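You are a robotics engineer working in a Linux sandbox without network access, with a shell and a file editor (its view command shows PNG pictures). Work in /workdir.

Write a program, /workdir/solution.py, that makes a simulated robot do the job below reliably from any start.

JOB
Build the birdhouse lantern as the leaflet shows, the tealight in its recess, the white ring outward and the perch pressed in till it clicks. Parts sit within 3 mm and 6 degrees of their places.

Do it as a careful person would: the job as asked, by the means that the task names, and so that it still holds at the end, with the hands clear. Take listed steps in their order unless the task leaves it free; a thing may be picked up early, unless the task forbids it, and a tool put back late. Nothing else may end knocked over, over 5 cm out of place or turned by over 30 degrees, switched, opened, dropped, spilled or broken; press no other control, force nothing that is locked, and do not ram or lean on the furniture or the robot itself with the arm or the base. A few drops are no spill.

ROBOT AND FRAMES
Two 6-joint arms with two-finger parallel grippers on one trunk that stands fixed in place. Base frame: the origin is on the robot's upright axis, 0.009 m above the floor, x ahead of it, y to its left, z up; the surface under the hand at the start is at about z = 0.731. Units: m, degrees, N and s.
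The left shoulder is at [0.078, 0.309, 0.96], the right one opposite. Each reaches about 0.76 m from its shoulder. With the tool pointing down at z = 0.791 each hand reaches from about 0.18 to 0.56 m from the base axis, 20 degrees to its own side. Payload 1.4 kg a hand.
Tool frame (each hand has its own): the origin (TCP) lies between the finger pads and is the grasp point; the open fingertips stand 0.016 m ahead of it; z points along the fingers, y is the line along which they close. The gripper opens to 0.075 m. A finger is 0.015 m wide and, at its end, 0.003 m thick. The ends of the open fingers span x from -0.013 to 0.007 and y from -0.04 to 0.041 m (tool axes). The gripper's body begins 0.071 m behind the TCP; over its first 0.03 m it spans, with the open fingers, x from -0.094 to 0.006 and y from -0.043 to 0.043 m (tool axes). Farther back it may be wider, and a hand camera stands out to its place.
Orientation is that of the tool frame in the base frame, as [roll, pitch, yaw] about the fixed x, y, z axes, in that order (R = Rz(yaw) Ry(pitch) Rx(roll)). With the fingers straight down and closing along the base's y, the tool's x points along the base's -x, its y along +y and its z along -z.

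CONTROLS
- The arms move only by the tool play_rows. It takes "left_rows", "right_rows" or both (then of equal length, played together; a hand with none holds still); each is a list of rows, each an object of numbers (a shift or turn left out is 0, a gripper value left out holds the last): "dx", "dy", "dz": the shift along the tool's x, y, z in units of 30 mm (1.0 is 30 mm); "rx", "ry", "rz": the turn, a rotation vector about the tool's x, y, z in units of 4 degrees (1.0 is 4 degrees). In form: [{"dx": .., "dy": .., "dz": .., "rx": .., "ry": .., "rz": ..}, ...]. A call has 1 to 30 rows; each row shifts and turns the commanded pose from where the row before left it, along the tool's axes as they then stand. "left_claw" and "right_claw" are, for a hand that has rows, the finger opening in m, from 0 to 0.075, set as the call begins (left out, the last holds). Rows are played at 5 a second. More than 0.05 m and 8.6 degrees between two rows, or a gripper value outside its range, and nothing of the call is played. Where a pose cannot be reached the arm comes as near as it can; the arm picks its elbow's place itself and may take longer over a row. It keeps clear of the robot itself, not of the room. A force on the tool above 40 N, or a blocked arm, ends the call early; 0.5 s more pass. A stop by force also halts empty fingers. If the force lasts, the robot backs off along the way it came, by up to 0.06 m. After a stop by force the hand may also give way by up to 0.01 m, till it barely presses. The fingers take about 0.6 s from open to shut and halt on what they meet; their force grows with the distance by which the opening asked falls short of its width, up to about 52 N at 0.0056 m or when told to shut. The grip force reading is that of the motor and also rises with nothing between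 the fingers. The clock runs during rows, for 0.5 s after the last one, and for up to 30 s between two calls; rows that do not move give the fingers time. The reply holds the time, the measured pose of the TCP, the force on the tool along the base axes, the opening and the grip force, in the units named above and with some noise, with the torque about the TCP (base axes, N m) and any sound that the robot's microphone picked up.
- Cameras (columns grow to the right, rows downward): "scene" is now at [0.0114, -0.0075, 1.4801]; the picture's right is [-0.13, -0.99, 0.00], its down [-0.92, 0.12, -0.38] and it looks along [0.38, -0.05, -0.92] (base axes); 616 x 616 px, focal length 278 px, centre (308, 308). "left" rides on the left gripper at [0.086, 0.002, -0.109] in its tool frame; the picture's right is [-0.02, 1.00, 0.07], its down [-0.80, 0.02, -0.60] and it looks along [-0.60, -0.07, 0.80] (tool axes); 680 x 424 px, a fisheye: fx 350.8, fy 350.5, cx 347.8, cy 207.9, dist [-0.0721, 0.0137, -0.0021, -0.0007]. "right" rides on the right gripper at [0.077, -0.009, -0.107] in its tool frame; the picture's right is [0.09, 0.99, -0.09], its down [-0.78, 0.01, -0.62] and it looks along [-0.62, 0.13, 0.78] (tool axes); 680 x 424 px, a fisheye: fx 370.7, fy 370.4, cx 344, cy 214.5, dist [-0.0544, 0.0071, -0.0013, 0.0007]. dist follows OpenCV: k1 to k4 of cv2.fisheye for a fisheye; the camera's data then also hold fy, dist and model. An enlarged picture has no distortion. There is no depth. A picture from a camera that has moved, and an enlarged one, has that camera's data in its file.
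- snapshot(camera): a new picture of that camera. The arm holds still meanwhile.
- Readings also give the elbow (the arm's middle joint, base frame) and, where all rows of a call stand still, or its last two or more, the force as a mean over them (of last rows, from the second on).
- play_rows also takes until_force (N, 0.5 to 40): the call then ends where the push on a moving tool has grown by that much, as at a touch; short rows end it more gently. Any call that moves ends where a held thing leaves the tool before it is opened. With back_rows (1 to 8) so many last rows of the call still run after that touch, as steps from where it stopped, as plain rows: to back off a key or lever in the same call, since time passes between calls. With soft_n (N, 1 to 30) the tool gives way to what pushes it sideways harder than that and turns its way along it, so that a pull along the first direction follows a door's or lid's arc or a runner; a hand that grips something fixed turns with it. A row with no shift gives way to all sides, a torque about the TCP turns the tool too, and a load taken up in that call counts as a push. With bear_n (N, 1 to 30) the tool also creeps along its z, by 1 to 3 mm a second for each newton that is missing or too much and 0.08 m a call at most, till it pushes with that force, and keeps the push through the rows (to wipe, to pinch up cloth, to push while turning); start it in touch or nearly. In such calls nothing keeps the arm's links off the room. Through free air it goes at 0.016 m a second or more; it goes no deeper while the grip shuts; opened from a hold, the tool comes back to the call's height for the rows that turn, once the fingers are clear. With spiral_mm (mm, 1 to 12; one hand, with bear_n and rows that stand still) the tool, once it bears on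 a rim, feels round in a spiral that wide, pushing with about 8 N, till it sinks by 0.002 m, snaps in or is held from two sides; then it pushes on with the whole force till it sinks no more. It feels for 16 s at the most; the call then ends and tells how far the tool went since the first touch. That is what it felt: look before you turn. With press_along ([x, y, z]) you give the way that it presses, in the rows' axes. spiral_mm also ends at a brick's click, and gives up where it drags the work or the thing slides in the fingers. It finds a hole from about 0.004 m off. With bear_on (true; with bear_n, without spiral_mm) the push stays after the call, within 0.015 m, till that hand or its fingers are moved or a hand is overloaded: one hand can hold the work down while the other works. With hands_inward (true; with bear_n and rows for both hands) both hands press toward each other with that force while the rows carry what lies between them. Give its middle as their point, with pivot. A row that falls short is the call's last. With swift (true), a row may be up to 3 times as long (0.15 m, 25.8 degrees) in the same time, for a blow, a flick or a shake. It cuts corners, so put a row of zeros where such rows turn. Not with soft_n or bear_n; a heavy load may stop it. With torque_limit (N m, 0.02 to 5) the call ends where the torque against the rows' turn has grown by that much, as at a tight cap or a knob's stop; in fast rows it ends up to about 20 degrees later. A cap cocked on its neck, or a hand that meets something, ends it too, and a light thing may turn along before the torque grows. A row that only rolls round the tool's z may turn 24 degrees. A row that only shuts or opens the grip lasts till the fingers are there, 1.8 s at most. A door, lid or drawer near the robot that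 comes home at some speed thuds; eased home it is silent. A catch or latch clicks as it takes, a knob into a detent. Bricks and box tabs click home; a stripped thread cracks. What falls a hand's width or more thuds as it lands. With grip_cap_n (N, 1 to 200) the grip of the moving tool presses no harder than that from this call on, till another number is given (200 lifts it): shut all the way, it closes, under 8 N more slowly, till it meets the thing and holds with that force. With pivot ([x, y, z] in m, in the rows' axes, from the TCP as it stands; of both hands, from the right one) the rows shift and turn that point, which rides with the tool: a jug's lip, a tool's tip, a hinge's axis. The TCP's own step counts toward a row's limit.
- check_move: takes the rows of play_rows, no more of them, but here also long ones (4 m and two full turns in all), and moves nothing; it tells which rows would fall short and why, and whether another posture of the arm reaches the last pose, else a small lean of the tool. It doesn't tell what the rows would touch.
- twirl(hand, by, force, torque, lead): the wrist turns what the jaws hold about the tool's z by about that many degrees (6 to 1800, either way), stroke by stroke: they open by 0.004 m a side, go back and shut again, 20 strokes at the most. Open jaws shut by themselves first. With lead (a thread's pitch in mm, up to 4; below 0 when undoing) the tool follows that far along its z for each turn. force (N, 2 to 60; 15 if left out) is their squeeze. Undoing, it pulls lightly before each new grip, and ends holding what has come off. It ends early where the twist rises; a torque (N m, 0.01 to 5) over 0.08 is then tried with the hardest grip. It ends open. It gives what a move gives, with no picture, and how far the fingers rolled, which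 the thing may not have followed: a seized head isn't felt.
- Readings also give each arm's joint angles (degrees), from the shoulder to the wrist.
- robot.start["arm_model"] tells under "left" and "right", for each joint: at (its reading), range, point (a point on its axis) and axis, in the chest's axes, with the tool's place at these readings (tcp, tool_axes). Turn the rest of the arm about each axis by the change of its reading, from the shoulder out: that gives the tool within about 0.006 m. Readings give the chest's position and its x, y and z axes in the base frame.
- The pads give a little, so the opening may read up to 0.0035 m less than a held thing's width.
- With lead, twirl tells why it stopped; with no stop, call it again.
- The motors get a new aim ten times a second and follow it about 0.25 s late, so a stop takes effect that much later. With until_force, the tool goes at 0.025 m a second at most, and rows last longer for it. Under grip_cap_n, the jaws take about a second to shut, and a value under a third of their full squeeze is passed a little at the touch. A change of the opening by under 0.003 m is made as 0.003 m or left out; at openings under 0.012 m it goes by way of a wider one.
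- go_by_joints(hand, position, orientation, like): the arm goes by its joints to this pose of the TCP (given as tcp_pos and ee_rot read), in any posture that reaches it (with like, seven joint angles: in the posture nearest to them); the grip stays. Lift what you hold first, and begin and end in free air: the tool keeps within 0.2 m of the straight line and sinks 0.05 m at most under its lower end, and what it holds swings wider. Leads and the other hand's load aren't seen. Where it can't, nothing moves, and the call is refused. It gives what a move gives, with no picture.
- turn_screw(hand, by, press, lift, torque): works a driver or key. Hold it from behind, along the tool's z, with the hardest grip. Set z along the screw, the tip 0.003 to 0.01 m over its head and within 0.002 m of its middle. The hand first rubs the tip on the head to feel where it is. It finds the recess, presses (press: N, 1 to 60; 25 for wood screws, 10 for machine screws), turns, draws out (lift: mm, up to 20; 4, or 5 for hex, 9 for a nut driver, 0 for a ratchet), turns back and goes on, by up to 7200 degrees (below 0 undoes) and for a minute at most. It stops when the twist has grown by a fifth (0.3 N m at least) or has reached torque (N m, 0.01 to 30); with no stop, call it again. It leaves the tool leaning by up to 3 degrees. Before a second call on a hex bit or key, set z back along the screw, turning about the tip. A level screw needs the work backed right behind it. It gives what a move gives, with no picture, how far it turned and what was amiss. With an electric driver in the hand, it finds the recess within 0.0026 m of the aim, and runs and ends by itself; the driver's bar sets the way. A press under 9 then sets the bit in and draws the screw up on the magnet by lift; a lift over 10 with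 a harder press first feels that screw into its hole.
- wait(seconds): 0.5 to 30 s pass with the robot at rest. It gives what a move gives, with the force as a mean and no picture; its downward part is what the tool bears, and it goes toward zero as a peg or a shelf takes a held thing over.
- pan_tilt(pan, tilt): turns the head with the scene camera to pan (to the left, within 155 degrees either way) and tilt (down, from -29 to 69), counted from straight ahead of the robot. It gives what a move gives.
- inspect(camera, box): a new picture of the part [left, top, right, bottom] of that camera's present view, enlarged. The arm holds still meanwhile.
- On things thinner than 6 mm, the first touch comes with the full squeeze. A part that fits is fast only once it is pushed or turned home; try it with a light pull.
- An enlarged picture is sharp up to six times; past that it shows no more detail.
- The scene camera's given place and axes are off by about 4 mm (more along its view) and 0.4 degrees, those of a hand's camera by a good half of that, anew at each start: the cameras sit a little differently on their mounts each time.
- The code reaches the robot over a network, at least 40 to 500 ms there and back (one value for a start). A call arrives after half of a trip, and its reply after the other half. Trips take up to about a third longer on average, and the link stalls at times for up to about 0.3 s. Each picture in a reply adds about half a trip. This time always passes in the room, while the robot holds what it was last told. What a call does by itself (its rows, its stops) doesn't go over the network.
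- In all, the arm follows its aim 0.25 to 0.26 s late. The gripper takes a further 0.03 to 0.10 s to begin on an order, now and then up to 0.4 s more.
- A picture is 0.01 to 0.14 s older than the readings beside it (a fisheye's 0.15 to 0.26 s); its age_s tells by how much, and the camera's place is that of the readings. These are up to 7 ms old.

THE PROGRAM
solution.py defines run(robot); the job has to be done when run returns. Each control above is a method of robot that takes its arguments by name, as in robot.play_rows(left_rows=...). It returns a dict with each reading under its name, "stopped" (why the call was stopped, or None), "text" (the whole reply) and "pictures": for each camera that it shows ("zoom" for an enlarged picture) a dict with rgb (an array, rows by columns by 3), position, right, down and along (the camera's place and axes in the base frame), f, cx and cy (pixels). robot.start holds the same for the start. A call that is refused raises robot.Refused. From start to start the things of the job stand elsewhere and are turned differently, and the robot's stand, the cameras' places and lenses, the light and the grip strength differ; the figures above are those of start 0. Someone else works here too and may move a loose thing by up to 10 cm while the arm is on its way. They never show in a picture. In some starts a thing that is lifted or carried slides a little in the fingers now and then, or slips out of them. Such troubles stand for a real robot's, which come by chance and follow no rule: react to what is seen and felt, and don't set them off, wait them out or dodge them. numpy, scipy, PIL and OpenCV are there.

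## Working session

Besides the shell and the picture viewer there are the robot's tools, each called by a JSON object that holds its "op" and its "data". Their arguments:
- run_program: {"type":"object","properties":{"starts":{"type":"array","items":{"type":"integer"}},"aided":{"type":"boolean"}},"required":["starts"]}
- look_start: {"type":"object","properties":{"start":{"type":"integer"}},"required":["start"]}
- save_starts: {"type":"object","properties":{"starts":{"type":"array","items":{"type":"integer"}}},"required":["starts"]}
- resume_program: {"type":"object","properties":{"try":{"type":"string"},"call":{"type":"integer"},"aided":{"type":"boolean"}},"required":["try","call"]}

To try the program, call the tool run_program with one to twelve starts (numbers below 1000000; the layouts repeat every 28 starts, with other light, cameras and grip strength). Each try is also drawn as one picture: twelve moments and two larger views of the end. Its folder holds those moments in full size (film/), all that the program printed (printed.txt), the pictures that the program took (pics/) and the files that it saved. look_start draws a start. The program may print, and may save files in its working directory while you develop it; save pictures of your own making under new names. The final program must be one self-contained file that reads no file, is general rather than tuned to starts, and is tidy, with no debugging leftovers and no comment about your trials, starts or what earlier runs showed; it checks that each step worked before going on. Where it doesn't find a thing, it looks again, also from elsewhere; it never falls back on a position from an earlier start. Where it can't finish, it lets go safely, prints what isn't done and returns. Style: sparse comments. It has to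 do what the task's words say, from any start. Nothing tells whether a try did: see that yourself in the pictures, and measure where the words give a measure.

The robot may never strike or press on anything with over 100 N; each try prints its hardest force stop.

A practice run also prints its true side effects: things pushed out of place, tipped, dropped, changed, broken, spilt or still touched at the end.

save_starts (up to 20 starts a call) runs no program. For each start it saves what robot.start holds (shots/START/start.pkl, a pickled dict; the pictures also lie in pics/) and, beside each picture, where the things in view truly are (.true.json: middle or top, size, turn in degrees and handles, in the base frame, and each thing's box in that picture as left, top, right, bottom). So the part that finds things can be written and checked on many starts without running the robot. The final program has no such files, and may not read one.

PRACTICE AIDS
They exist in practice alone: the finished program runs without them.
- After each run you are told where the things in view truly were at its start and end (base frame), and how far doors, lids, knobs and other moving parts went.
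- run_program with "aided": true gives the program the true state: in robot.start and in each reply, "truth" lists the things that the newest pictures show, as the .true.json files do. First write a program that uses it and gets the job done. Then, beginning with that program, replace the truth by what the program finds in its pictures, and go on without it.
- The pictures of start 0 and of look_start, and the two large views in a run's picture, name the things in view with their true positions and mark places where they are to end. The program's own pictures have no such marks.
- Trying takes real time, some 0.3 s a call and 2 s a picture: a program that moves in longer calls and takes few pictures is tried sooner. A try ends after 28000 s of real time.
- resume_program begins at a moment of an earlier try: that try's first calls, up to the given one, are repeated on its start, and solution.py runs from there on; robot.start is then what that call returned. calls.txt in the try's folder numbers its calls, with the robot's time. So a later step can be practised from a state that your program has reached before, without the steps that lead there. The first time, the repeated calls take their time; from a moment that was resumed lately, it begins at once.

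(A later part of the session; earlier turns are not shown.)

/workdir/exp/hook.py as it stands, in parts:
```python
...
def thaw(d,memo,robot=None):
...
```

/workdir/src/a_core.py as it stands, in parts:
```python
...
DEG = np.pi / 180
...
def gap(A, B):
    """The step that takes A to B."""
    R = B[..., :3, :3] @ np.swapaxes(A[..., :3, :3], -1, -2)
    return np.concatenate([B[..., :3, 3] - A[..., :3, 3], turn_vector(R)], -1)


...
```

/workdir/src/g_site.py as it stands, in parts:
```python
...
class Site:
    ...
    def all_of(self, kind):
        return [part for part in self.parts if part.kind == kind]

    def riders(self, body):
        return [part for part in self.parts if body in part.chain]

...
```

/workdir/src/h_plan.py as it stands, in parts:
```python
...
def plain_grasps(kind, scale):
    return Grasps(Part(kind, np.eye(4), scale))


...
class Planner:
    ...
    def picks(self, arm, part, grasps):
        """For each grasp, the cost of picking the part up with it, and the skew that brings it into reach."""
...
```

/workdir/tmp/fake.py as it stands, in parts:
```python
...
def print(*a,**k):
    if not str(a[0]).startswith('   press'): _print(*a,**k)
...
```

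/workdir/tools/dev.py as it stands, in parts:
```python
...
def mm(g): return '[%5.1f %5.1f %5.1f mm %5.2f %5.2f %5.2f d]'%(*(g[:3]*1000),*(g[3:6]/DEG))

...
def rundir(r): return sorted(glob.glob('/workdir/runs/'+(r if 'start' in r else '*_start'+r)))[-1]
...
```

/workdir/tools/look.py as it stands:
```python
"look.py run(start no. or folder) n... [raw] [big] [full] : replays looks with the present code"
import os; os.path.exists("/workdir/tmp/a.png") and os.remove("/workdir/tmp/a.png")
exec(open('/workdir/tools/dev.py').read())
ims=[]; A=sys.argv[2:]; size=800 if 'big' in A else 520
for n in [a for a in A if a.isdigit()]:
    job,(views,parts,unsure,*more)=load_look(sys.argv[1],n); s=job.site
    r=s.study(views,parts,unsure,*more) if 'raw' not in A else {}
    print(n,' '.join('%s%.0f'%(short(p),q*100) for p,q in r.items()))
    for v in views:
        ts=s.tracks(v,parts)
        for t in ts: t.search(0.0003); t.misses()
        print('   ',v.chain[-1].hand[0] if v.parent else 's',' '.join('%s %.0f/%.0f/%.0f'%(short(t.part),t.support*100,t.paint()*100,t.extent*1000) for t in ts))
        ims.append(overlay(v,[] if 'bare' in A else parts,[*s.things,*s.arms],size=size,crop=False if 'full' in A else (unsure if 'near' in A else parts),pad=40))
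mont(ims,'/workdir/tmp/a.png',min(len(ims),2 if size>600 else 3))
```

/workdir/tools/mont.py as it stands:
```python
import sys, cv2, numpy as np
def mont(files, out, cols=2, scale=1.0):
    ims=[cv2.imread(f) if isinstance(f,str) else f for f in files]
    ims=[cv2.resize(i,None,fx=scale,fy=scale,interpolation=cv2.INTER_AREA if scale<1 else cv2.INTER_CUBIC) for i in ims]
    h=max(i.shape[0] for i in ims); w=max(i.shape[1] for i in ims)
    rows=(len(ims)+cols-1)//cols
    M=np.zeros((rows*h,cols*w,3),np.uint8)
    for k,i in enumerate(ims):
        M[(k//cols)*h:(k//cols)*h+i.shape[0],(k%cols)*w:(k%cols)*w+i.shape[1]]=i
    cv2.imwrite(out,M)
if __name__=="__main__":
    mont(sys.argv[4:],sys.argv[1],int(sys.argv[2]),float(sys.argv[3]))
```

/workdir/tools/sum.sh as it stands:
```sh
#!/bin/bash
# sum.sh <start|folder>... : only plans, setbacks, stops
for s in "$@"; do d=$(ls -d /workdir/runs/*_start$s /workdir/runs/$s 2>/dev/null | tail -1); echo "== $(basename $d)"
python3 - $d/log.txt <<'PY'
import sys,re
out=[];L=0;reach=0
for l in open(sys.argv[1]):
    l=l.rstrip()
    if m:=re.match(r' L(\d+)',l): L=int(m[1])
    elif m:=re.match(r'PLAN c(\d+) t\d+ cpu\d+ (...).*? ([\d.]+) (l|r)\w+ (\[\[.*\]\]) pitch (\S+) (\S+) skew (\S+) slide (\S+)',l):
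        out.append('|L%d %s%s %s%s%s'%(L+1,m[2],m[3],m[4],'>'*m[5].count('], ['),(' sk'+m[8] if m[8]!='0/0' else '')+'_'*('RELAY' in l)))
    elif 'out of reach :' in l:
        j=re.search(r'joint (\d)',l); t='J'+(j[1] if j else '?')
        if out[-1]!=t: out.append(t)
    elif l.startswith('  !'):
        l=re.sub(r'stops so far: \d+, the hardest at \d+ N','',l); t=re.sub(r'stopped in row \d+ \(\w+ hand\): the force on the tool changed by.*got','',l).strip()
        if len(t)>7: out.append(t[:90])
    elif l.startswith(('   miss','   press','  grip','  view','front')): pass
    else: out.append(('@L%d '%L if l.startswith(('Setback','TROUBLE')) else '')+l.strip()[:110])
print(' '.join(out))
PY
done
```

View /workdir/tmp/a.png

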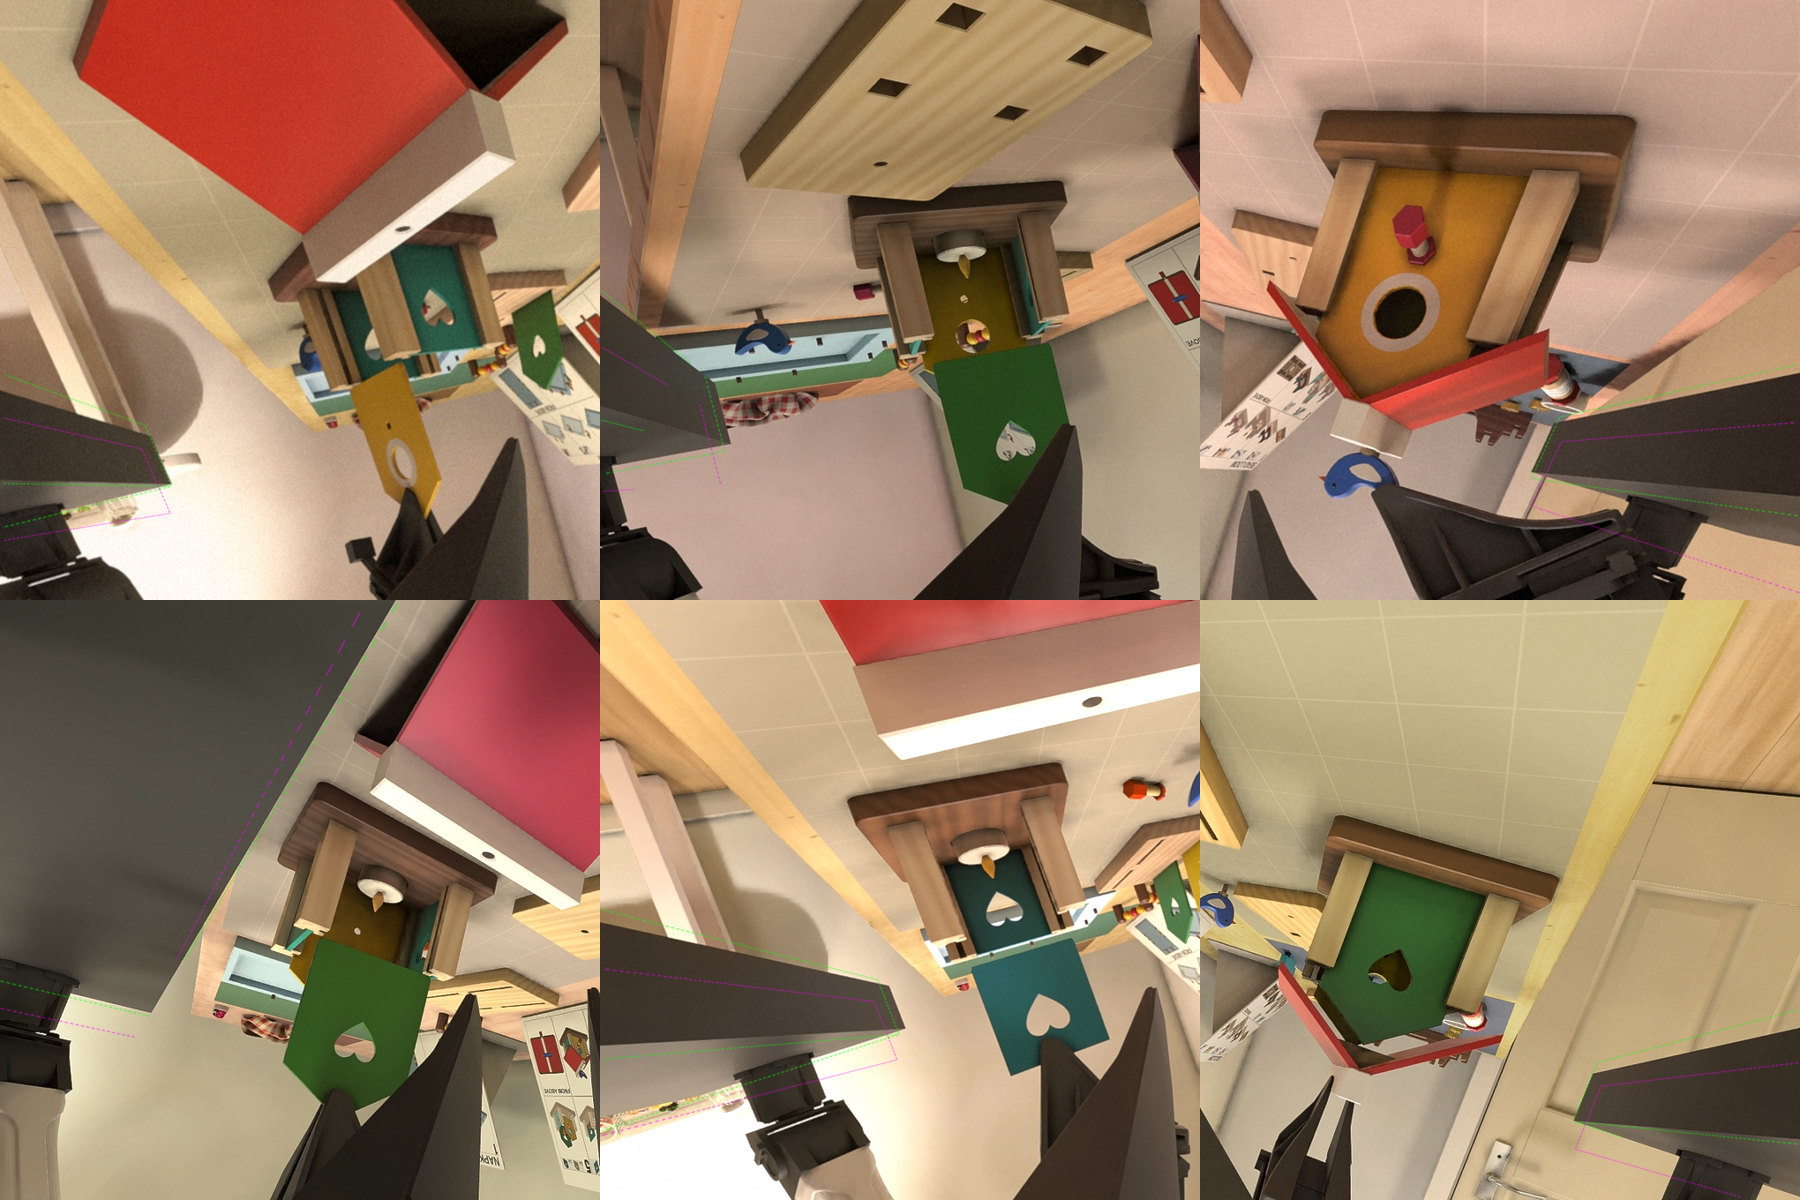

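```bash
cd /workdir && grep -n "def arm_base" -A4 src/a_core.py; awk '/^SHOVE c399/{p=1} p' runs/060_start74/log.txt | cut -c1-250 | head -24; n=$(awk '/^SHOVE c399/{p=1} p&&/^ L/{print substr($1,2); exit}' runs/060_start74/log.txt); python3 tools/look.py 060_start74 $n $((n+1)) $((n+2)) full
```

```text
148:def arm_base(hand):
149-    return np.array([0.06, 0.3 * SIDE[hand], 0.96])
150-
151-
152-def joints_of(hand, T):
SHOVE c399 wall rack gab r 4.4 (-78 45 -45)
  view dropped scene
 L62 c405 sr walR45 gab33 ent13 low19 r[-8.3 9.7 0.4 | 2.4 2.0 1.2] gab[-1.4 2.5 -0.7 | 5.3 -1.2 -7.7]
Setback: the gable wall is not where it was
HUNT c418 gable wall / 47 24 / 94 wall rack [622.  17. 802.] lean 18  27s
SHOVE c418 wall rack gab r 5.4 (-78 45 -45)
  view dropped scene
 L63 c424 sr walR61 gab33 ent23 low28 r[1.6 -2.4 -1.2 | -0.8 -0.2 -0.5] walR[-1.3 -0.4 0.2 | 0.0 -0.0 -0.2] gab[0.8 -3.8 -0.7 | -15.2 3.6 -7.9]
Setback: the gable wall is not where it was
HUNT c437 gable wall / 46 33 37 27 / 85 wall rack [622.  16. 802.] lean 20  51s
SHOVE c437 wall rack gab r 6.7 (-78 45 -45)
  view dropped scene
  view dropped right
 L64 c443 sr  gab[0.0 0.0 0.0 | 0.0 0.0 0.0]
Setback: the gable wall is not where it was
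TROUBLE the gable wall is not where it was
UNDONE ['low wall', 'entrance wall', 'gable wall', 'perch', 'roof', 'bird']
END calls 446 scale 1.023 level 0.7384
62 walR42 gab33 ent13 low20
    s walR 51/100/719 gab 21/94/353 ent 21/27/500 low 29/14/397
    r walR 39/100/401 gab 57/38/232 ent 28/5/286 low 42/13/331
63 walR74 gab34 ent23 low27
    s walR 41/100/862 gab 26/79/414 ent 26/30/482 low 38/16/406
    r walR 74/100/624 gab 55/40/402 ent 44/2/58 low 44/34/356
64 
    s walR 43/100/803 gab 18/45/309 ent 23/30/487 low 32/19/406
    r walR 26/100/276 gab 25/34/326 ent 31/20/406 low 63/0/19
```

View /workdir/tmp/a.png

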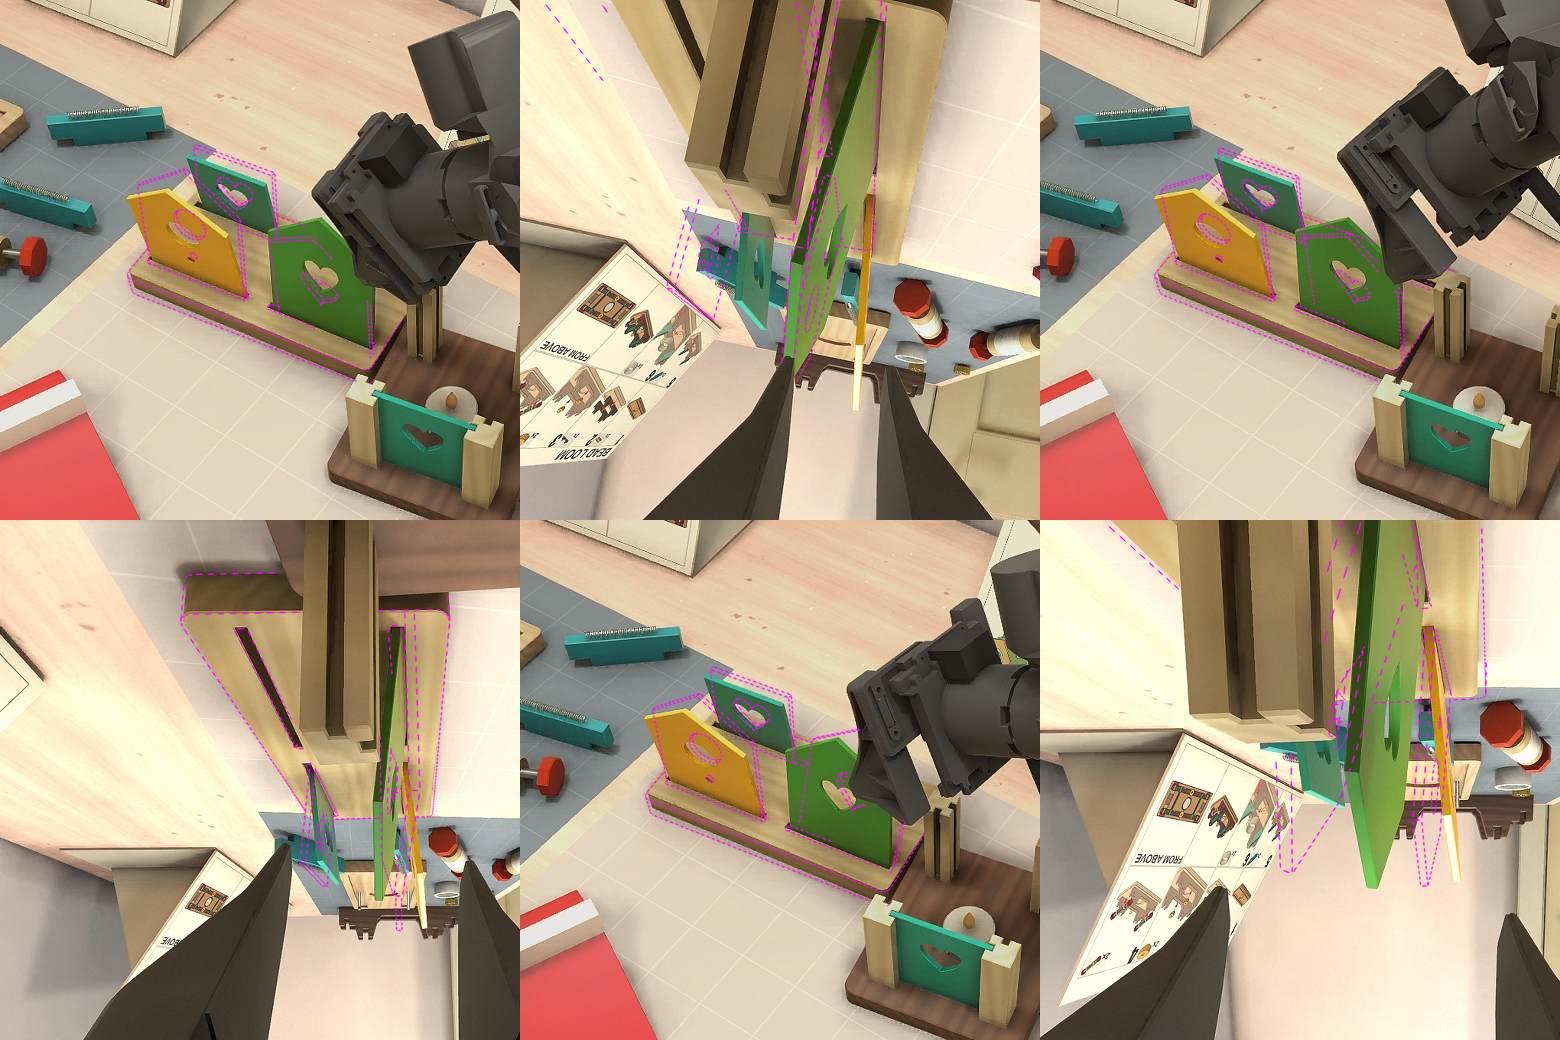

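```bash
cd /workdir && sed -n 330,490p src/h_plan.py
```

```text
        """A place on the bench where the arm can lay its load as it holds it."""
        part, things = arm.load, self.site.standing
        options = grid(np.arange(0.26, 0.57, 0.05), np.arange(-0.4, 0.41, 0.05), range(-60, 61, 30), (50, 70, 90), (-90, 0, 90))
        T = pose(options[:, :3] * (1, 1, 0), attitudes(*options[:, 2:].T))
        points, (middles, radii) = apply(T @ part.seat, part.shape.points * part.scale), hand_balls(arm.opening + SPARE)
        rise = self.site.level - np.minimum(points[..., 2].min(1), (apply(T, middles)[..., 2] - radii).min(1) - 0.005)
        T, points = shifted(T, rise[:, None] * Z), points[:, ::3] + rise[:, None, None] * Z
        crowded = np.min([thing.distance(points).min(1) for thing in things + self.site.clutter], 0) < 0.015
        cost = 40 * points[..., 2].mean(1) + 20 * (crowded | ~self.site.on_bench(points).all(1))
        cost += self.cost(arm, self.approach(T), arm.opening + SPARE, things)
        if not np.isfinite(cost.min()):
            raise Trouble(f"there is no place for the {part.kind}")
        return part.at(T[cost.argmin()] @ part.seat)

    def plan(self, part, grasps, picks, places):
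        """The cheapest way to the seat: straight there, by way of the bench, or changing hands once or twice."""
        best = Plan(np.inf, part)
        for changes, arm in itertools.product(range(1 if part.kind in RELAYED[:2] else 3), self.site.arms):
            (first, skews), (last, ways) = picks[arm], places[arm.other if changes == 1 else arm]
            for cost, holds in grasps.chains(first + HANDOVER_COST * changes, last, changes, best.cost):
                if cost >= best.cost - 0.2:
                    break
                pairs = zip((arm, arm.other), holds, holds[1:])
                meetings = [self.handover(giver, grasps, a, b) for giver, a, b in pairs]
                cost += sum(extra for extra, _ in meetings)
                if cost < best.cost:
                    best = Plan(cost, part, grasps, arm, holds, [T for _, T in meetings], skews[holds[0]], *ways[holds[-1]])
        picking, placing = (min(costs.min() for costs, _ in ways.values()) for ways in (picks, places))
        if part.kind in RELAYED and best.cost > picking + placing + RELAY_COST:
            best = min(best, self.relay(part, grasps, picks, places), key=lambda plan: plan.cost)
        return dataclasses.replace(best, placing=placing)

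    def plans(self, parts, seat_groups):
        """A table of plans for taking each of these like parts to each group of seats."""
        grasps, arms = Grasps(parts[0], self.flops), self.site.arms
        things = [thing for thing in self.site.things if [thing] != parts]
        picks = [{arm: self.picks(arm, part, grasps) for arm in arms} for part in parts]
        places = [{arm: self.places(arm, seats, grasps, things) for arm in arms} for seats in seat_groups]
        return [[self.plan(part, grasps, pick, place) for place in places] for part, pick in zip(parts, picks)]

    def shifts(self, part):
        """The shifts by which a part can slide over the bench."""
        shifts = np.array([length * way for length in np.arange(0.03, 0.19, 0.03) for way in around(X, Y, 15)])
        points = part.place(part.shape.points)[:, None] + shifts * np.linspace(0, 1, 8)[:, None, None, None]
        others = [thing for thing in self.site.things if thing is not part] + self.site.clutter
        gaps = np.min([thing.distance(points) for thing in others], (0, 2))
        return shifts[(gaps.min(0) >= np.minimum(gaps[0], 0.004)) & self.site.on_bench(part.middle + shifts)]

    def purchase(self, part, way, R, on_top):
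        """Where fingertips in these attitudes touch down to slide a part that way, and the cost of that.

        The tealight is pressed beside and beyond its flame, since it tips if pressed near its leading edge.
        """
        if not on_top:
            line = np.linspace(part.middle, part.middle - 0.12 * way, 61)
            return np.r_[line[part.distance(line) < 0.009][-1, :2], self.site.level], 0
        if part.kind == "tealight":
            heading = unit(R[:, :, 2] * (1, 1, 0))
            out = unit(heading - np.cross(Z, heading) * np.sign(R[:, 2, 1:2]))
            return part.place(Z * 0.0186) + 0.0125 * out, 2 * shortfall(-out @ way, 0.2, 1)
        points = part.place(part.shape.points)
        return points[(points[:, 2] - 0.1 * norm(points - part.middle + 0.006 * way)).argmax()], 0

    def drag(self, part, shift, rather_on_top):
        """The cost of sliding a part with the shut fingers, the arm, its first pose and the force to press with."""
        R = attitudes(*grid(range(-90, 91, 8), range(20, 81, 4), range(0, 360, 15)).T)
        options, others = [], [thing for thing in self.site.things if thing is not part]
        for arm, on_top in itertools.product(self.site.arms, (False, True)):
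            points, extra = self.purchase(part, unit(shift), R, on_top)
            costs, T = self.touches(arm, R, points, -Z, self.site.things)
            costs += extra + 3 * (on_top != rather_on_top)
            if len(k := cheapest(costs, 150)):
                costs, T = costs[k], T[k]
                lenses = apply(T, arm.lens.seat[:3, 3])
                costs += 6 * np.any([thing.hides(part.middle + 0 * lenses, lenses) for thing in others], 0)
                for share, sag in itertools.product((0, 0.3, 0.6, 1), (0, 4 * DEG * on_top)):
                    cost = self.cost(arm, [shifted(swept(arm.hand, T, share * shift, sag), Z * 0.004)], 0, others)
                    costs += np.minimum(cost, 20 if sag else np.inf) / 10
                options.append((costs.min(), arm, T[costs.argmin()], 8 if on_top else 0))
        return min(options, key=lambda option: option[0], default=(np.inf, None, None, 0))

    def burden(self, rack, kind, limit):
        """The cost of emptying a rack, parts of that kind first, as far as it is under the limit.

        A rack that is far from its first place has to go back before it is empty.
        """
        parts = sorted((part for part in self.site.parts if part.parent is rack), key=lambda part: -part.origin[0])
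        step = gap(self.site.first_places[rack].T, rack.T)
        astray = abs(step[5]) > MOST_RACK_TURN or norm(step[:3]) > MOST_RACK_SHIFT
        total = astray * (ASTRAY_COST if parts[1:] else STUCK_COST)
        for part in parts:
            if astray and part.kind != kind:
                total += ASTRAY_COST / 2
            elif total < limit:
                grasps = plain_grasps(part.kind, part.scale)
                total += min(STUCK_COST, *(self.picks(arm, part, grasps)[0].min() for arm in self.site.arms))
        return total

    def handles(self, root):
        """Plans for gripping a thing, or the posts and walls that stand in it, in groups."""
        for part, arm in itertools.product(self.site.riders(root), self.site.arms):
            if part.kind in ("post", "roof", *WALLS):
                grasps = plain_grasps(part.kind, part.scale)
                costs, skews = self.picks(arm, part, grasps)
                if len(best := cheapest(costs, 60)):
                    yield [Plan(costs[k] + 2 * (part.kind == "post"), part, grasps, arm, [k], (), skews[k]) for k in best]

    def best_handle(self, root, way, handles):
        """The plan for taking the root along the way by the best of the handles."""
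        best, home = Plan(np.inf, root), root.seat
        for plans in handles:
            part, grasps, k = plans[0].part, plans[0].grasps, [plan.holds[0] for plan in plans]
            costs = np.array([plan.cost for plan in plans])
            for root.seat in way[2::2]:
                costs += self.cost(plans[0].arm, self.approach(part.T @ grasps.T[k])[::2], grasps.openings[k], self.site.things) / 2
            root.seat = home
            if costs.min() < best.cost:
                best = dataclasses.replace(plans[costs.argmin()], cost=costs.min(), seat=root.at(way[-1]))
        return best

    def shove(self, root, burden, ignored=()):
        """The plan for gripping a thing and sliding it over the bench, if that lessens the burden enough."""
        first, home, handles = self.site.first_places.get(root, root).T, root.seat, list(self.handles(root))
        others = [thing for thing in self.site.things if thing.chain[-1] not in (root, *ignored)] + self.site.clutter
        (lengths, fan, yaws), best, choice = SHOVES[root.kind], burden(np.inf) - SHOVE_COST, None
        shifts = [0 * X] + [length / 1000 * way for length in lengths for way in around(X, Y, fan)]
        steps = [gap(home, shifted(first @ upright(0 * Z, yaw * DEG), shift))
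                 for shift in shifts for yaw in np.r_[0, yaws, np.negative(yaws)]]
        for effort, step in sorted((norm(step * np.repeat([20, 2], 3)), tuple(step)) for step in steps):
            if effort > best:
                break
            way = slide_way(home, nudged(home, np.array(step)))
            gaps = np.min([thing.distance(apply(way, root.shape.points * root.scale)) for thing in others], (0, 2))
            if gaps.min() >= min(gaps[0], 0.004):
                root.seat = way[-1]
                cost, root.seat = effort + burden(best - effort), home
                if cost < best and cost + (plan := self.best_handle(root, way, handles)).cost / 3 < best:
                    best, choice = cost + plan.cost / 3, plan
        return choice

    def escapes(self, arm, q, strays):
        """The posture q, others with the hand higher, nearer, drawn back or swung out, and so many roomy ones."""
        tool, (swing, lift) = tool_at(arm.hand, q), np.eye(6)[:2] * DEG
        inward = unit((arm_base(arm.hand) - tool[:3, 3]) * (1, 1, 0))
        poses = shifted(tool, np.array([5 * Z, 11 * Z, 16 * Z, 6 * Z + 8 * inward, 14 * (Z + inward), -8 * tool[:3, 2]]) / 100)
        postures = [q, *joints_of(arm.hand, poses[joint_room(arm.hand, poses) > 0])[0], q - 15 * lift, q - 35 * lift,
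                    q + (25 * SIDE[arm.hand] - 0.3 * q[0] / DEG) * swing]
        if strays:
            steps = np.random.default_rng(0).normal(0, 16 * DEG, (400, 6))
            steps = steps[joint_room(arm.hand, tool_at(arm.hand, q + steps)) > 0]
            room = [self.clearance(arm, tool_at(arm.hand, q + share * steps)) - 0.04 * share for share in (0.15, 0.4, 0.7, 1)]
            postures += list(q + steps[cheapest(-np.min(room, 0), strays)])
        return postures

    def ways(self, arm, start, goal):
        """Sequences of postures from start to goal, the plain and short ones first."""
        for strays in (0, 6):
            ways = [np.array([start, a, b, goal])
                    for a, b in itertools.product(self.escapes(arm, start, strays), self.escapes(arm, goal, strays))]
            ways += [np.array([start, a, (a + b) / 2 - np.eye(6)[1] * 30 * DEG, b, goal]) for _, a, b, _ in ways]
            yield from sorted(ways, key=lambda way: norm(np.diff(way, axis=0) * (1, 1, 1, 0.5, 0.5, 0.2)).sum())
```

```bash
cd /workdir && cat > tmp/b66.py <<'E'
exec(open('/workdir/tools/dev.py').read())
for n in (285,311,357,383,410,437,501,527,607,634):
    f=sorted(glob.glob(rundir('060_start66')+'/job*.pkl'),key=lambda f:abs(int(f.split('job')[-1][:-4])-n))[0]
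    job,a=thaw(pickle.load(open(f,'rb')),{}); s=job.site; rack=s.all_of('wall rack')[0]
    out=[]
    for p in s.riders(rack)[1:]:
        g=plain_grasps(p.kind,p.scale)
        out.append('%s %.1f (x %.0f lean %.0f)'%(p.kind[:3],min(job.planner.picks(arm,p,g)[0].min() for arm in s.arms),p.seat[0,3]*1000/p.scale,p.seat[1,2]/DEG))
    print(f[-7:-4],a,mm(gap(s.first_places[rack].T,rack.T)),*out)
E
python3 tmp/b66.py; tools/sum.sh 66 62 71; cat tmp/h2.py
```

```text
285 ('low wall',) [0.0 0.0 0.0 | 0.0 0.0 0.0] gab 11.0 (x 56 lean 3) ent 7.4 (x -56 lean 2) low 4.3 (x 56 lean 2) low 3.9 (x -56 lean 2)
313 ('low wall',) [-15.9 -28.7 0.0 | -0.0 -0.0 -20.7] gab 5.3 (x 56 lean 3) ent 0.2 (x -56 lean 3) low 1.8 (x 56 lean 1) low 0.1 (x -56 lean 1)
357 ('low wall',) [-11.0 -19.1 0.0 | -0.0 -0.0 -20.5] gab inf (x 57 lean 6) ent 0.3 (x -57 lean 3) low 0.8 (x 57 lean 2)
383 ('low wall',) [-14.7 -26.8 0.0 | 0.0 -0.0 -21.5] gab inf (x 56 lean 4) ent 0.0 (x -57 lean 6) low 1.5 (x 56 lean -2)
410 ('low wall',) [-15.1 -27.9 0.0 | 0.0 -0.0 -21.1] gab inf (x 56 lean 3) ent 0.1 (x -58 lean 6) low 2.0 (x 56 lean -6)
437 ('low wall',) [-16.6 -27.9 0.0 | -0.0 -0.0 -21.1] gab 7.4 (x 57 lean 1) ent 0.1 (x -58 lean 6) low 2.0 (x 56 lean -7)
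501 ('entrance wall',) [-16.5 -27.9 0.0 | -0.0 -0.0 -21.3] gab inf (x 57 lean -0) ent 0.1 (x -58 lean 5)
527 ('entrance wall',) [-18.6 -27.5 0.0 | 0.0 -0.0 -21.3] gab inf (x 58 lean -4) ent 0.0 (x -57 lean 6)
607 ('entrance wall',) [-17.7 -28.4 0.0 | -0.0 -0.0 -21.0] gab inf (x 58 lean -6) ent 0.1 (x -58 lean 6)
634 ('entrance wall',) [-17.2 -28.7 0.0 | -0.0 -0.0 -20.9] gab 8.1 (x 58 lean -7) ent 0.1 (x -57 lean 6)
== 060_start66
|L1 tea0.6 l |L10 pos0.0 l |L18 pos0.1 l |L30 pos0.1 l |L40 pos0.2 l SHOVE c285 wall rack low r 4.5 (-18 -31 -21) shoved (-16 -29 -21) |L54 low0.3 r SHOVE c357 wall rack ent r 0.5 (-18 -31 -21) shoved (-15 -27 -22) SHOVE c383 wall rack ent r 0.0 (-18 -31 -21) shoved (-15 -28 -21) SHOVE c410 wall rack ent r 0.1 (-18 -31 -21) shoved (-17 -28 -21) |L68 low2.7 r sk0/-12 SHOVE c501 wall rack ent r 0.2 (-18 -31 -21) shoved (-19 -27 -21) SHOVE c527 wall rack ent r 0.1 (-18 -31 -21) shoved (-17 -28 -21) SHOVE c554 wall rack ent r 0.1 (-18 -31 -21) shoved (-19 -28 -21) SHOVE c581 wall rack ent r 0.1 (-18 -31 -21) shoved (-18 -28 -21) SHOVE c607 wall rack ent r 0.2 (-18 -31 -21) shoved (-17 -29 -21) SHOVE c634 floor low l 0.0 (-28 28 -22) shoved (-29 27 -21) |L90 ent7.8 r>> @L123 Setback: the entrance wall does not go in |L124 ent1.6 r |L139 gab4.1 r sk-5/-12 |L147 per6.6 r_ |L152 per3.1 r !c1175 heard: snap |L166 roo0.2 l ROOF off 0.3 |L175 bir1.4 r ROOF off 0.9 UNDONE [] END calls 1271 scale 0.952 level 0.7388
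== 060_start62
|L1 tea0.1 r @L1 Setback: the tealight is not where it was HUNT c32 tealight / 12 87 None [ 257. -159.  756.] lean 0  2s |L2 tea0.1 r SHOVE c82 post rack pos l 2.2 (-16 9 -0) shoved (-5 4 4) |L14 pos0.5 l |L22 pos4.2 r sk-5/0 |L30 pos4.7 l |L44 pos6.4 r sk-5/0 |L54 low0.2 r |L62 low5.2 r> @L93 Setback: the low wall does not go in |L94 low2.4 l @L119 Setback: the low wall does not go in |L120 low3.9 l |L140 ent0.1 r |L148 gab0.1 r |L156 per4.5 r_ |L161 per1.9 l !c1102 heard: snap |L171 roo0.3 l ROOF off 0.1 |L181 bir5.9 l> ROOF off 0.9 UNDONE [] END calls 1215 scale 0.974 level 0.7454
== 060_start71
|L1 tea0.2 r |L13 pos0.0 r |L21 pos0.0 r |L29 pos0.1 r |L37 pos0.2 r SHOVE c232 wall rack low r 9.6 (45 -78 10) shoved (48 -57 13) SHOVE c257 wall rack low r 4.7 (0 -90 10) @L48 Setback: the low wall has shifted SHOVE c263 wall rack low r 5.1 (0 -90 10) shoved (2 -88 10) |L51 low2.3 r sk0/-12 |L59 low4.8 r @L65 Setback: the low wall has slid in the hand |L66 low3.8 r> |L74 ent0.9 r @L74 Setback: the entrance wall has shifted |L75 ent2.4 r sk0/12 |L83 gab9.8 r sk-20/0 |L93 per6.2 l !c571 heard: snap |L103 roo0.3 l ROOF off 0.9 |L113 bir1.6 r ROOF off 0.1 UNDONE [] END calls 728 scale 1.049 level 0.7469
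__name__='x'; exec(open('/workdir/tmp/see.py').read())
ims=[]
cases=[a.split(':') for a in sys.argv[1:]]
for run,call in cases:
    job,scene=replay(run,int(call)); s=job.site
    for part in [p for p in s.parts if p.lost]:
        job.surveys=lambda first:[first]; t=time.time(); al=[]
        def sightings(s,part,old=Survey.sightings):
            for b in old(s,part):
                al.extend(b); print(' ',part.kind,'%.0fs'%(time.time()-t),*['%.0f%s %s l%.0f;'%(q*100,'A'*m.askew,(m.middle*1000).round(),lean_of(m.T)/DEG) for q,m in b[:1]+best_first(b[1:])[:2]]); yield b
        scene.sightings=functools.partial(sightings,scene)
        job.hunt(part,scene)
        m=best_first(al)[0][1]; ims.append(overlay(scene.map,[m],scene.blockers,crop=True,pad=25,size=330))
mont(ims,'tmp/a.png',4)
```

```bash
cd /workdir && awk '/^ L62 /{p=1} /^ L141 /{p=0} p' runs/060_start62/log.txt | grep 'miss\|PLAN\|Setback\|!c' | sed 's/stopped in row.*/S/' | cut -c1-150 | awk '/!c/{printf "S";next}{print}' | head -84; grep 'PLAN.*low' runs/060_start62/log.txt | cut -c1-200
```

```text
   miss [5.9, -4.4, 18.8] [5.8, -2.7, 19.8] [-0.6, -0.9, 1.5] [1, 1, 1]
   miss [-0.9, 0.9, 5.0] [-0.9, 1.1, 5.0] [0.2, 0.0, 0.2] [0, 0, 0]
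   miss [-0.9, -1.0, -2.4] [-0.9, -0.7, -2.6] [-0.2, 0.2, -0.1] [0, 0, 2]
   miss [-3.6, -0.9, -1.2] [-3.7, -2.8, -2.9] [-0.4, 1.2, -2.0] [0, 0, 3]
   miss [-0.9, -3.6, 3.8] [-1.0, -1.3, 4.0] [-0.0, -0.1, 2.0] [-3, -2, -1]
   miss [-0.9, 3.6, 1.8] [-0.9, 3.7, 0.7] [0.2, 0.7, 0.2] [2, 1, 2]
   miss [-1.5, 1.7, 5.4] [-1.5, 0.9, 5.5] [-0.3, -0.1, -0.6] [2, 2, 0]
   miss [-3.8, -2.4, 2.6] [-3.8, -0.9, 0.9] [-0.3, 1.3, 0.9] [0, 1, 4]
   miss [1.4, -0.6, 3.0] [1.4, -1.7, 3.4] [-0.2, -0.3, -1.0] [-1, -1, 0]
   miss [-3.4, -2.0, 2.6] [-3.4, -0.4, 0.9] [-0.1, 1.2, 1.0] [0, 0, 3]
   miss [-0.7, 1.0, 5.4] [-0.7, -0.2, 5.3] [0.0, 0.1, -1.1] [0, 0, 0]
   miss [-0.4, -0.9, 2.1] [-0.4, 1.0, 1.0] [-0.2, 0.6, 1.0] [2, 0, 3]
   miss [-1.2, 0.4, 6.2] [-1.2, -0.7, 5.8] [0.1, 0.3, -1.0] [0, 1, 0]
   miss [-3.8, -2.6, 2.7] [-3.8, -1.6, 0.8] [-0.3, 1.5, 0.4] [0, 0, 5]
   miss [2.1, -0.3, 2.6] [2.1, -1.0, 3.2] [0.0, -0.5, -0.6] [-1, 0, 0]
   miss [-0.8, -2.0, 2.3] [-0.8, -0.5, 0.9] [-0.3, 0.9, 0.9] [1, 0, 3]
   miss [-0.7, 0.6, 6.1] [-0.7, -0.8, 6.0] [-0.1, 0.1, -1.2] [3, 1, 0]
   miss [-1.9, -1.5, 2.3] [-1.9, -0.6, 0.9] [-0.2, 1.2, 0.6] [1, 1, 1]
   miss [1.1, 1.1, 2.4] [1.1, 0.3, 2.7] [0.2, -0.2, -0.7] [-4, -1, 0]
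   miss [-1.4, -1.8, 2.2] [-1.4, -1.0, 0.7] [-0.3, 0.9, 0.3] [0, 0, 3]
   miss [1.2, 0.6, 2.5] [1.2, 0.3, 2.5] [0.2, -0.1, -0.3] [-1, 0, 0]
   miss [-3.8, 2.2, 2.6] [-3.8, 2.0, 0.8] [-0.0, 1.3, -0.1] [0, 0, 5]
   miss [1.1, 0.1, 1.5] [1.1, -0.5, 2.0] [0.2, -0.4, -0.6] [0, 0, 0]
   miss [-0.9, -1.6, 2.8] [-0.9, 0.2, 1.1] [-0.3, 1.2, 1.2] [0, 0, 3]
   miss [-0.2, 0.5, 5.7] [-0.2, -0.9, 5.7] [-0.0, 0.1, -1.2] [1, 1, 1]
   miss [-1.0, -3.7, 2.0] [-1.1, -1.4, 0.9] [-0.1, 0.9, 1.5] [1, 0, 3]
Setback: the low wall does not go in
PLAN c602 t1316 cpu105 low wall 2.4 left [[1.0, 1.0, 68.0]] pitch 22 59 skew 0/0 slide 0.01 [49.  0.] 
   miss [2.1, -0.9, 23.9] [2.1, 0.3, 24.0] [0.2, -0.1, 1.0] [-1, -1, 0]
   miss [-1.1, 0.9, 4.5] [-1.1, 0.4, 4.2] [-0.1, 0.3, -0.5] [2, 1, -1]
   miss [-0.6, -1.3, -1.6] [-0.6, -0.3, -2.2] [-0.1, 0.3, 0.5] [1, 0, 2]
   miss [-5.1, -2.5, -0.4] [-5.1, -0.7, -2.3] [-0.5, 1.1, 0.8] [3, 1, 3]
   miss [-0.9, 0.1, 0.8] [-0.9, -0.6, 0.9] [0.2, -0.1, -0.6] [-3, 0, -1]
   miss [-2.1, -0.9, 2.4] [-2.1, -0.4, 0.7] [-0.0, 1.2, -0.1] [1, 0, 4]
   miss [1.6, -1.3, 2.2] [1.6, -1.1, 2.4] [0.0, -0.2, 0.1] [1, 1, -1]
   miss [-1.2, -0.7, 2.7] [-1.2, -0.2, 0.8] [-0.2, 1.3, 0.5] [0, 0, 3]
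   miss [0.3, 0.4, 5.5] [0.3, -0.2, 5.7] [0.2, -0.2, -0.6] [0, 0, 2]
   miss [-1.1, -3.2, 2.0] [-1.2, -1.2, 0.9] [-0.4, 0.9, 1.5] [4, 1, 3]
   miss [0.2, 2.3, 4.5] [0.2, 0.8, 4.9] [0.3, -0.3, -1.3] [2, 0, 0]
   miss [-4.2, -1.7, 2.6] [-4.2, -0.2, 0.9] [-0.2, 1.4, 0.9] [2, 1, 3]
   miss [0.1, 0.2, 4.0] [0.1, -0.9, 4.0] [-0.0, -0.0, -1.0] [4, 1, 0]
   miss [-2.7, -4.4, 2.3] [-2.8, -2.2, 0.9] [-0.5, 1.0, 1.4] [1, 1, 4]
   miss [1.1, 0.1, 3.3] [1.1, -1.6, 3.6] [-0.2, -0.2, -1.5] [-3, 0, -1]
   miss [-1.8, -2.3, 2.5] [-1.8, -0.6, 0.9] [-0.2, 1.0, 1.3] [2, 2, 3]
   miss [0.1, 0.4, 5.5] [0.0, -1.1, 5.4] [-0.1, 0.1, -1.3] [-1, 0, 1]
   miss [-1.7, -1.7, 1.8] [-1.7, 0.2, 0.9] [-0.1, 0.6, 1.2] [1, 0, 4]
   miss [-0.5, 0.7, 5.3] [-0.6, -1.0, 5.3] [0.1, -0.1, -1.5] [1, 1, -2]
   miss [-3.7, -3.4, 2.5] [-3.8, -1.5, 0.8] [-0.4, 1.2, 1.0] [0, 0, 3]
   miss [0.3, -0.0, 5.5] [0.3, -1.3, 5.5] [-0.1, 0.0, -1.1] [0, -1, -1]
   miss [-2.9, -2.1, 2.4] [-3.0, -0.6, 0.9] [-0.2, 1.2, 1.1] [1, 0, 3]
   miss [0.2, 1.6, 4.1] [0.1, 0.2, 4.3] [0.1, -0.2, -1.2] [-1, -1, 0]
   miss [-2.4, -1.4, 2.4] [-2.4, 0.4, 1.1] [-0.2, 1.0, 1.1] [0, 1, 3]
   miss [-0.5, -0.1, 5.5] [-0.6, -1.0, 5.4] [-0.0, 0.1, -0.8] [-2, 1, 1]
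   miss [-1.2, -2.1, 2.0] [-1.3, -1.2, 0.8] [-0.1, 0.9, 0.8] [2, 1, 2]
Setback: the low wall does not go in
PLAN c803 t1770 cpu118 low wall 3.9 left [[0.0, 0.0, 68.0]] pitch 22 59 skew 0/0 slide 0.01 [49.  0.] 
   miss [0.3, -2.0, 17.0] [0.3, -1.2, 16.8] [-0.0, 0.2, 0.6] [1, 1, 0]
   miss [-0.5, -0.1, 3.9] [-0.5, -0.3, 3.5] [-0.1, 0.4, -0.2] [0, 0, 2]
   miss [-0.9, -1.1, -1.5] [-0.9, -0.6, -2.3] [-0.2, 0.6, 0.1] [4, 1, 2]
   miss [-4.6, -0.6, 0.1] [-4.6, -0.4, -2.0] [-0.5, 1.4, -0.5] [0, 1, 4]
   miss [-0.2, -1.5, 1.2] [-0.2, -1.2, 1.7] [0.2, -0.5, 0.3] [-3, -2, 0]
   miss [-2.7, -1.1, 2.8] [-2.7, -0.0, 1.0] [-0.3, 1.3, 0.8] [1, 1, 4]
   miss [-1.9, -0.0, 6.8] [-1.9, -1.5, 6.6] [-0.1, 0.2, -1.3] [3, 1, 0]
   miss [-2.2, -2.5, 2.6] [-2.2, -1.3, 1.1] [-0.3, 1.3, 0.5] [0, -1, 4]
   miss [-0.5, -1.4, 5.7] [-0.5, -1.8, 5.6] [-0.1, 0.1, -0.3] [2, 1, 0]
   miss [-2.8, -2.0, 2.7] [-2.9, -1.1, 0.9] [-0.4, 1.4, 0.5] [2, 0, 5]
   miss [0.6, 0.4, 5.0] [0.6, -0.2, 5.5] [0.3, -0.4, -0.6] [2, 1, 0]
   miss [-1.4, -1.8, 2.1] [-1.5, -0.3, 1.0] [-0.1, 0.8, 0.9] [3, 2, 2]
   miss [0.8, 1.2, 5.1] [0.8, -0.1, 5.5] [0.0, -0.3, -1.2] [-2, 0, 1]
   miss [-0.9, -1.7, 2.4] [-0.9, -0.8, 1.0] [0.1, 1.1, 0.7] [1, 1, 4]
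   miss [0.6, -1.6, 3.8] [0.5, -2.1, 4.2] [-0.2, -0.4, -0.4] [1, 0, -1]
   miss [-0.4, 0.8, 1.9] [-0.4, 1.3, 1.0] [0.1, 0.7, 0.4] [-1, 0, 2]
   miss [0.6, 0.2, 4.8] [0.6, -0.9, 5.0] [-0.3, -0.2, -1.0] [-1, 0, 1]
   miss [1.1, -0.7, -6.9] [1.1, -0.6, -7.4] [0.0, 0.5, -0.3] [-1, -2, 1]
   miss [-0.8, 0.0, -66.8] [-0.8, -0.3, -67.5] [0.4, 0.4, -0.3] [0, 0, 2]
PLAN c945 t2144 cpu141 entrance wall 0.1 right [[0.0, 0.0, 103.0]] pitch 20 20 skew 0/0 slide 0 [ 0. 41.] 
PLAN c324 t700 cpu80 low wall 0.2 right [[0.0, 0.0, 68.0]] pitch 30 30 skew 0/0 slide 0 [-49.   0.] 
PLAN c370 t797 cpu87 low wall 5.2 right [[-25.0, 0.0, 39.0], [0.0, 0.0, 68.0]] pitch -40 60 skew 0/0 slide 0.01 [49.  0.] 
PLAN c602 t1316 cpu105 low wall 2.4 left [[1.0, 1.0, 68.0]] pitch 22 59 skew 0/0 slide 0.01 [49.  0.] 
PLAN c803 t1770 cpu118 low wall 3.9 left [[0.0, 0.0, 68.0]] pitch 22 59 skew 0/0 slide 0.01 [49.  0.] 
```

```bash
cd /workdir && awk '/^ L94 /{p=1} /^ L104 /{p=0} p' runs/060_start62/log.txt | cut -c1-200; python3 tools/look.py 060_start62 96 97 101 >/dev/null; cat tools/tr.py tools/pecks.py
```

```text
 L94 c607 slr flo97 low93 pos96 pos96 pos97 pos98 tea80 low*92 low*[0.7 0.1 -0.3 | -0.2 0.1 0.0]
   miss [2.1, -0.9, 23.9] [2.1, 0.3, 24.0] [0.2, -0.1, 1.0] [-1, -1, 0]
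 L95 c613 slr flo97 low92 pos95 pos97 pos97 pos98 tea76 low*92 low*[-0.7 -0.2 -0.2 | 0.2 0.0 0.1]
   miss [-1.1, 0.9, 4.5] [-1.1, 0.4, 4.2] [-0.1, 0.3, -0.5] [2, 1, -1]
 L96 c622 lr flo90 low81 pos92 pos95 pos96 pos97 low*98 low*[-0.2 -0.2 0.6 | -0.1 0.0 -0.1]
   miss [-0.6, -1.3, -1.6] [-0.6, -0.3, -2.2] [-0.1, 0.3, 0.5] [1, 0, 2]
 L97 c625 lr flo81 low87 pos71 pos51 pos95 pos95 low*95 flo[1.1 -1.5 0.0 | 0.0 0.0 -0.3] low*[-1.2 -0.2 -0.3 | 0.7 0.5 0.5]
   miss [-5.1, -2.5, -0.4] [-5.1, -0.7, -2.3] [-0.5, 1.1, 0.8] [3, 1, 3]
 L98 c632 slr flo96 low93 pos96 pos97 pos97 pos98 tea76 low*94 flo[-1.5 1.9 0.0 | -0.0 -0.0 0.4] low*[1.5 0.6 -0.3 | -0.8 -0.3 -0.5]
   miss [-0.9, 0.1, 0.8] [-0.9, -0.6, 0.9] [0.2, -0.1, -0.6] [-3, 0, -1]
 L99 c641 lr flo88 low82 pos66 pos91 pos96 pos98 low*95 l[1.3 0.5 0.9 | -0.3 -0.1 0.6] flo[1.0 -0.8 0.0 | 0.0 0.0 -0.2] low*[-1.3 -0.1 1.0 | 0.1 -0.0 -0.0]
   miss [-2.1, -0.9, 2.4] [-2.1, -0.4, 0.7] [-0.0, 1.2, -0.1] [1, 0, 4]
 L100 c648 slr flo96 low92 pos98 pos97 pos97 pos98 tea77 low*95 flo[-1.2 0.8 0.0 | 0.0 -0.0 0.2] low*[1.3 -0.0 -0.9 | -0.1 0.0 0.0]
   miss [1.6, -1.3, 2.2] [1.6, -1.1, 2.4] [0.0, -0.2, 0.1] [1, 1, -1]
 L101 c656 lr flo91 low80 pos59 pos90 pos96 pos98 low*98 l[-0.0 -0.9 1.3 | -0.3 -0.2 -0.1] low*[-0.7 -0.1 0.4 | 0.1 -0.1 -0.0]
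   miss [-1.2, -0.7, 2.7] [-1.2, -0.2, 0.8] [-0.2, 1.3, 0.5] [0, 0, 3]
 L102 c663 slr flo97 low93 pos95 pos97 pos97 pos97 tea79 low*92 low*[1.0 -0.0 -0.5 | 0.1 -0.1 0.1]
   miss [0.3, 0.4, 5.5] [0.3, -0.2, 5.7] [0.2, -0.2, -0.6] [0, 0, 2]
 L103 c669 lr flo89 low79 pos60 pos93 pos97 pos98 low*98 low*[-0.7 0.2 0.6 | -0.1 0.0 -0.1]
   miss [-1.1, -3.2, 2.0] [-1.2, -1.2, 0.9] [-0.4, 0.9, 1.5] [4, 1, 3]
"tr.py run hand from to: readings per call"
exec(open('/workdir/tools/dev.py').read())
tr=pickle.load(open(rundir(sys.argv[1])+'/trace.pkl','rb')); h={'l':'left','r':'right'}[sys.argv[2]]
for c in range(int(sys.argv[3]),int(sys.argv[4])+1):
    if c in tr:
        r=tr[c]; T=tool_of(r,h); g=gap(T,r[h+'_aim'])
        print(c,'%.1f %.1f %.1f'%tuple(T[:3,3]*1000),'lead %.1f %.1f %.1f|%.1f %.1f %.1f'%(*g[:3]*1000,*g[3:]/DEG),'F %.0f %.0f %.0f'%tuple(r[h+'_wrist_force']),'w %.1f %.0fN'%(r[h+'_grip_width']*1000,r[h+'_grasp_force']))
import sys,re,glob,collections,numpy as np
H=collections.defaultdict(list); N=collections.defaultdict(list)
for f in sorted(sum([glob.glob(f'/workdir/runs/{a}_*/log.txt') for a in sys.argv[1:]],[])):
    kind=None; prev=None; views=''; n=0
    for l in open(f):
        if m:=re.match(r'PLAN c\d+ t\d+ cpu\d+ (...)',l):
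            if kind and n: N[kind].append(n)
            kind={'ent':'gab'}.get(m[1],m[1]); prev=None; n=0
        elif m:=re.match(r' L\d+ c\d+ (\w*)',l): views=m[1]
        elif l.startswith('   miss'):
            g=[eval(x) for x in re.findall(r'\[[^\]]*\]',l)][:-2]; z=max(x[2] for x in g)
            if prev is not None and 's' not in views and 2<prev<9: H[kind].append(z); n+=1
            prev=z if 's' in views else None
    if kind and n: N[kind].append(n)
for k,v in H.items():
    print(k,'z hist -7..3:',np.histogram(np.clip(v,-7,3),np.arange(-7,3.6,.5))[0].tolist(),'pecks',sorted(collections.Counter(N[k]).items()))
```

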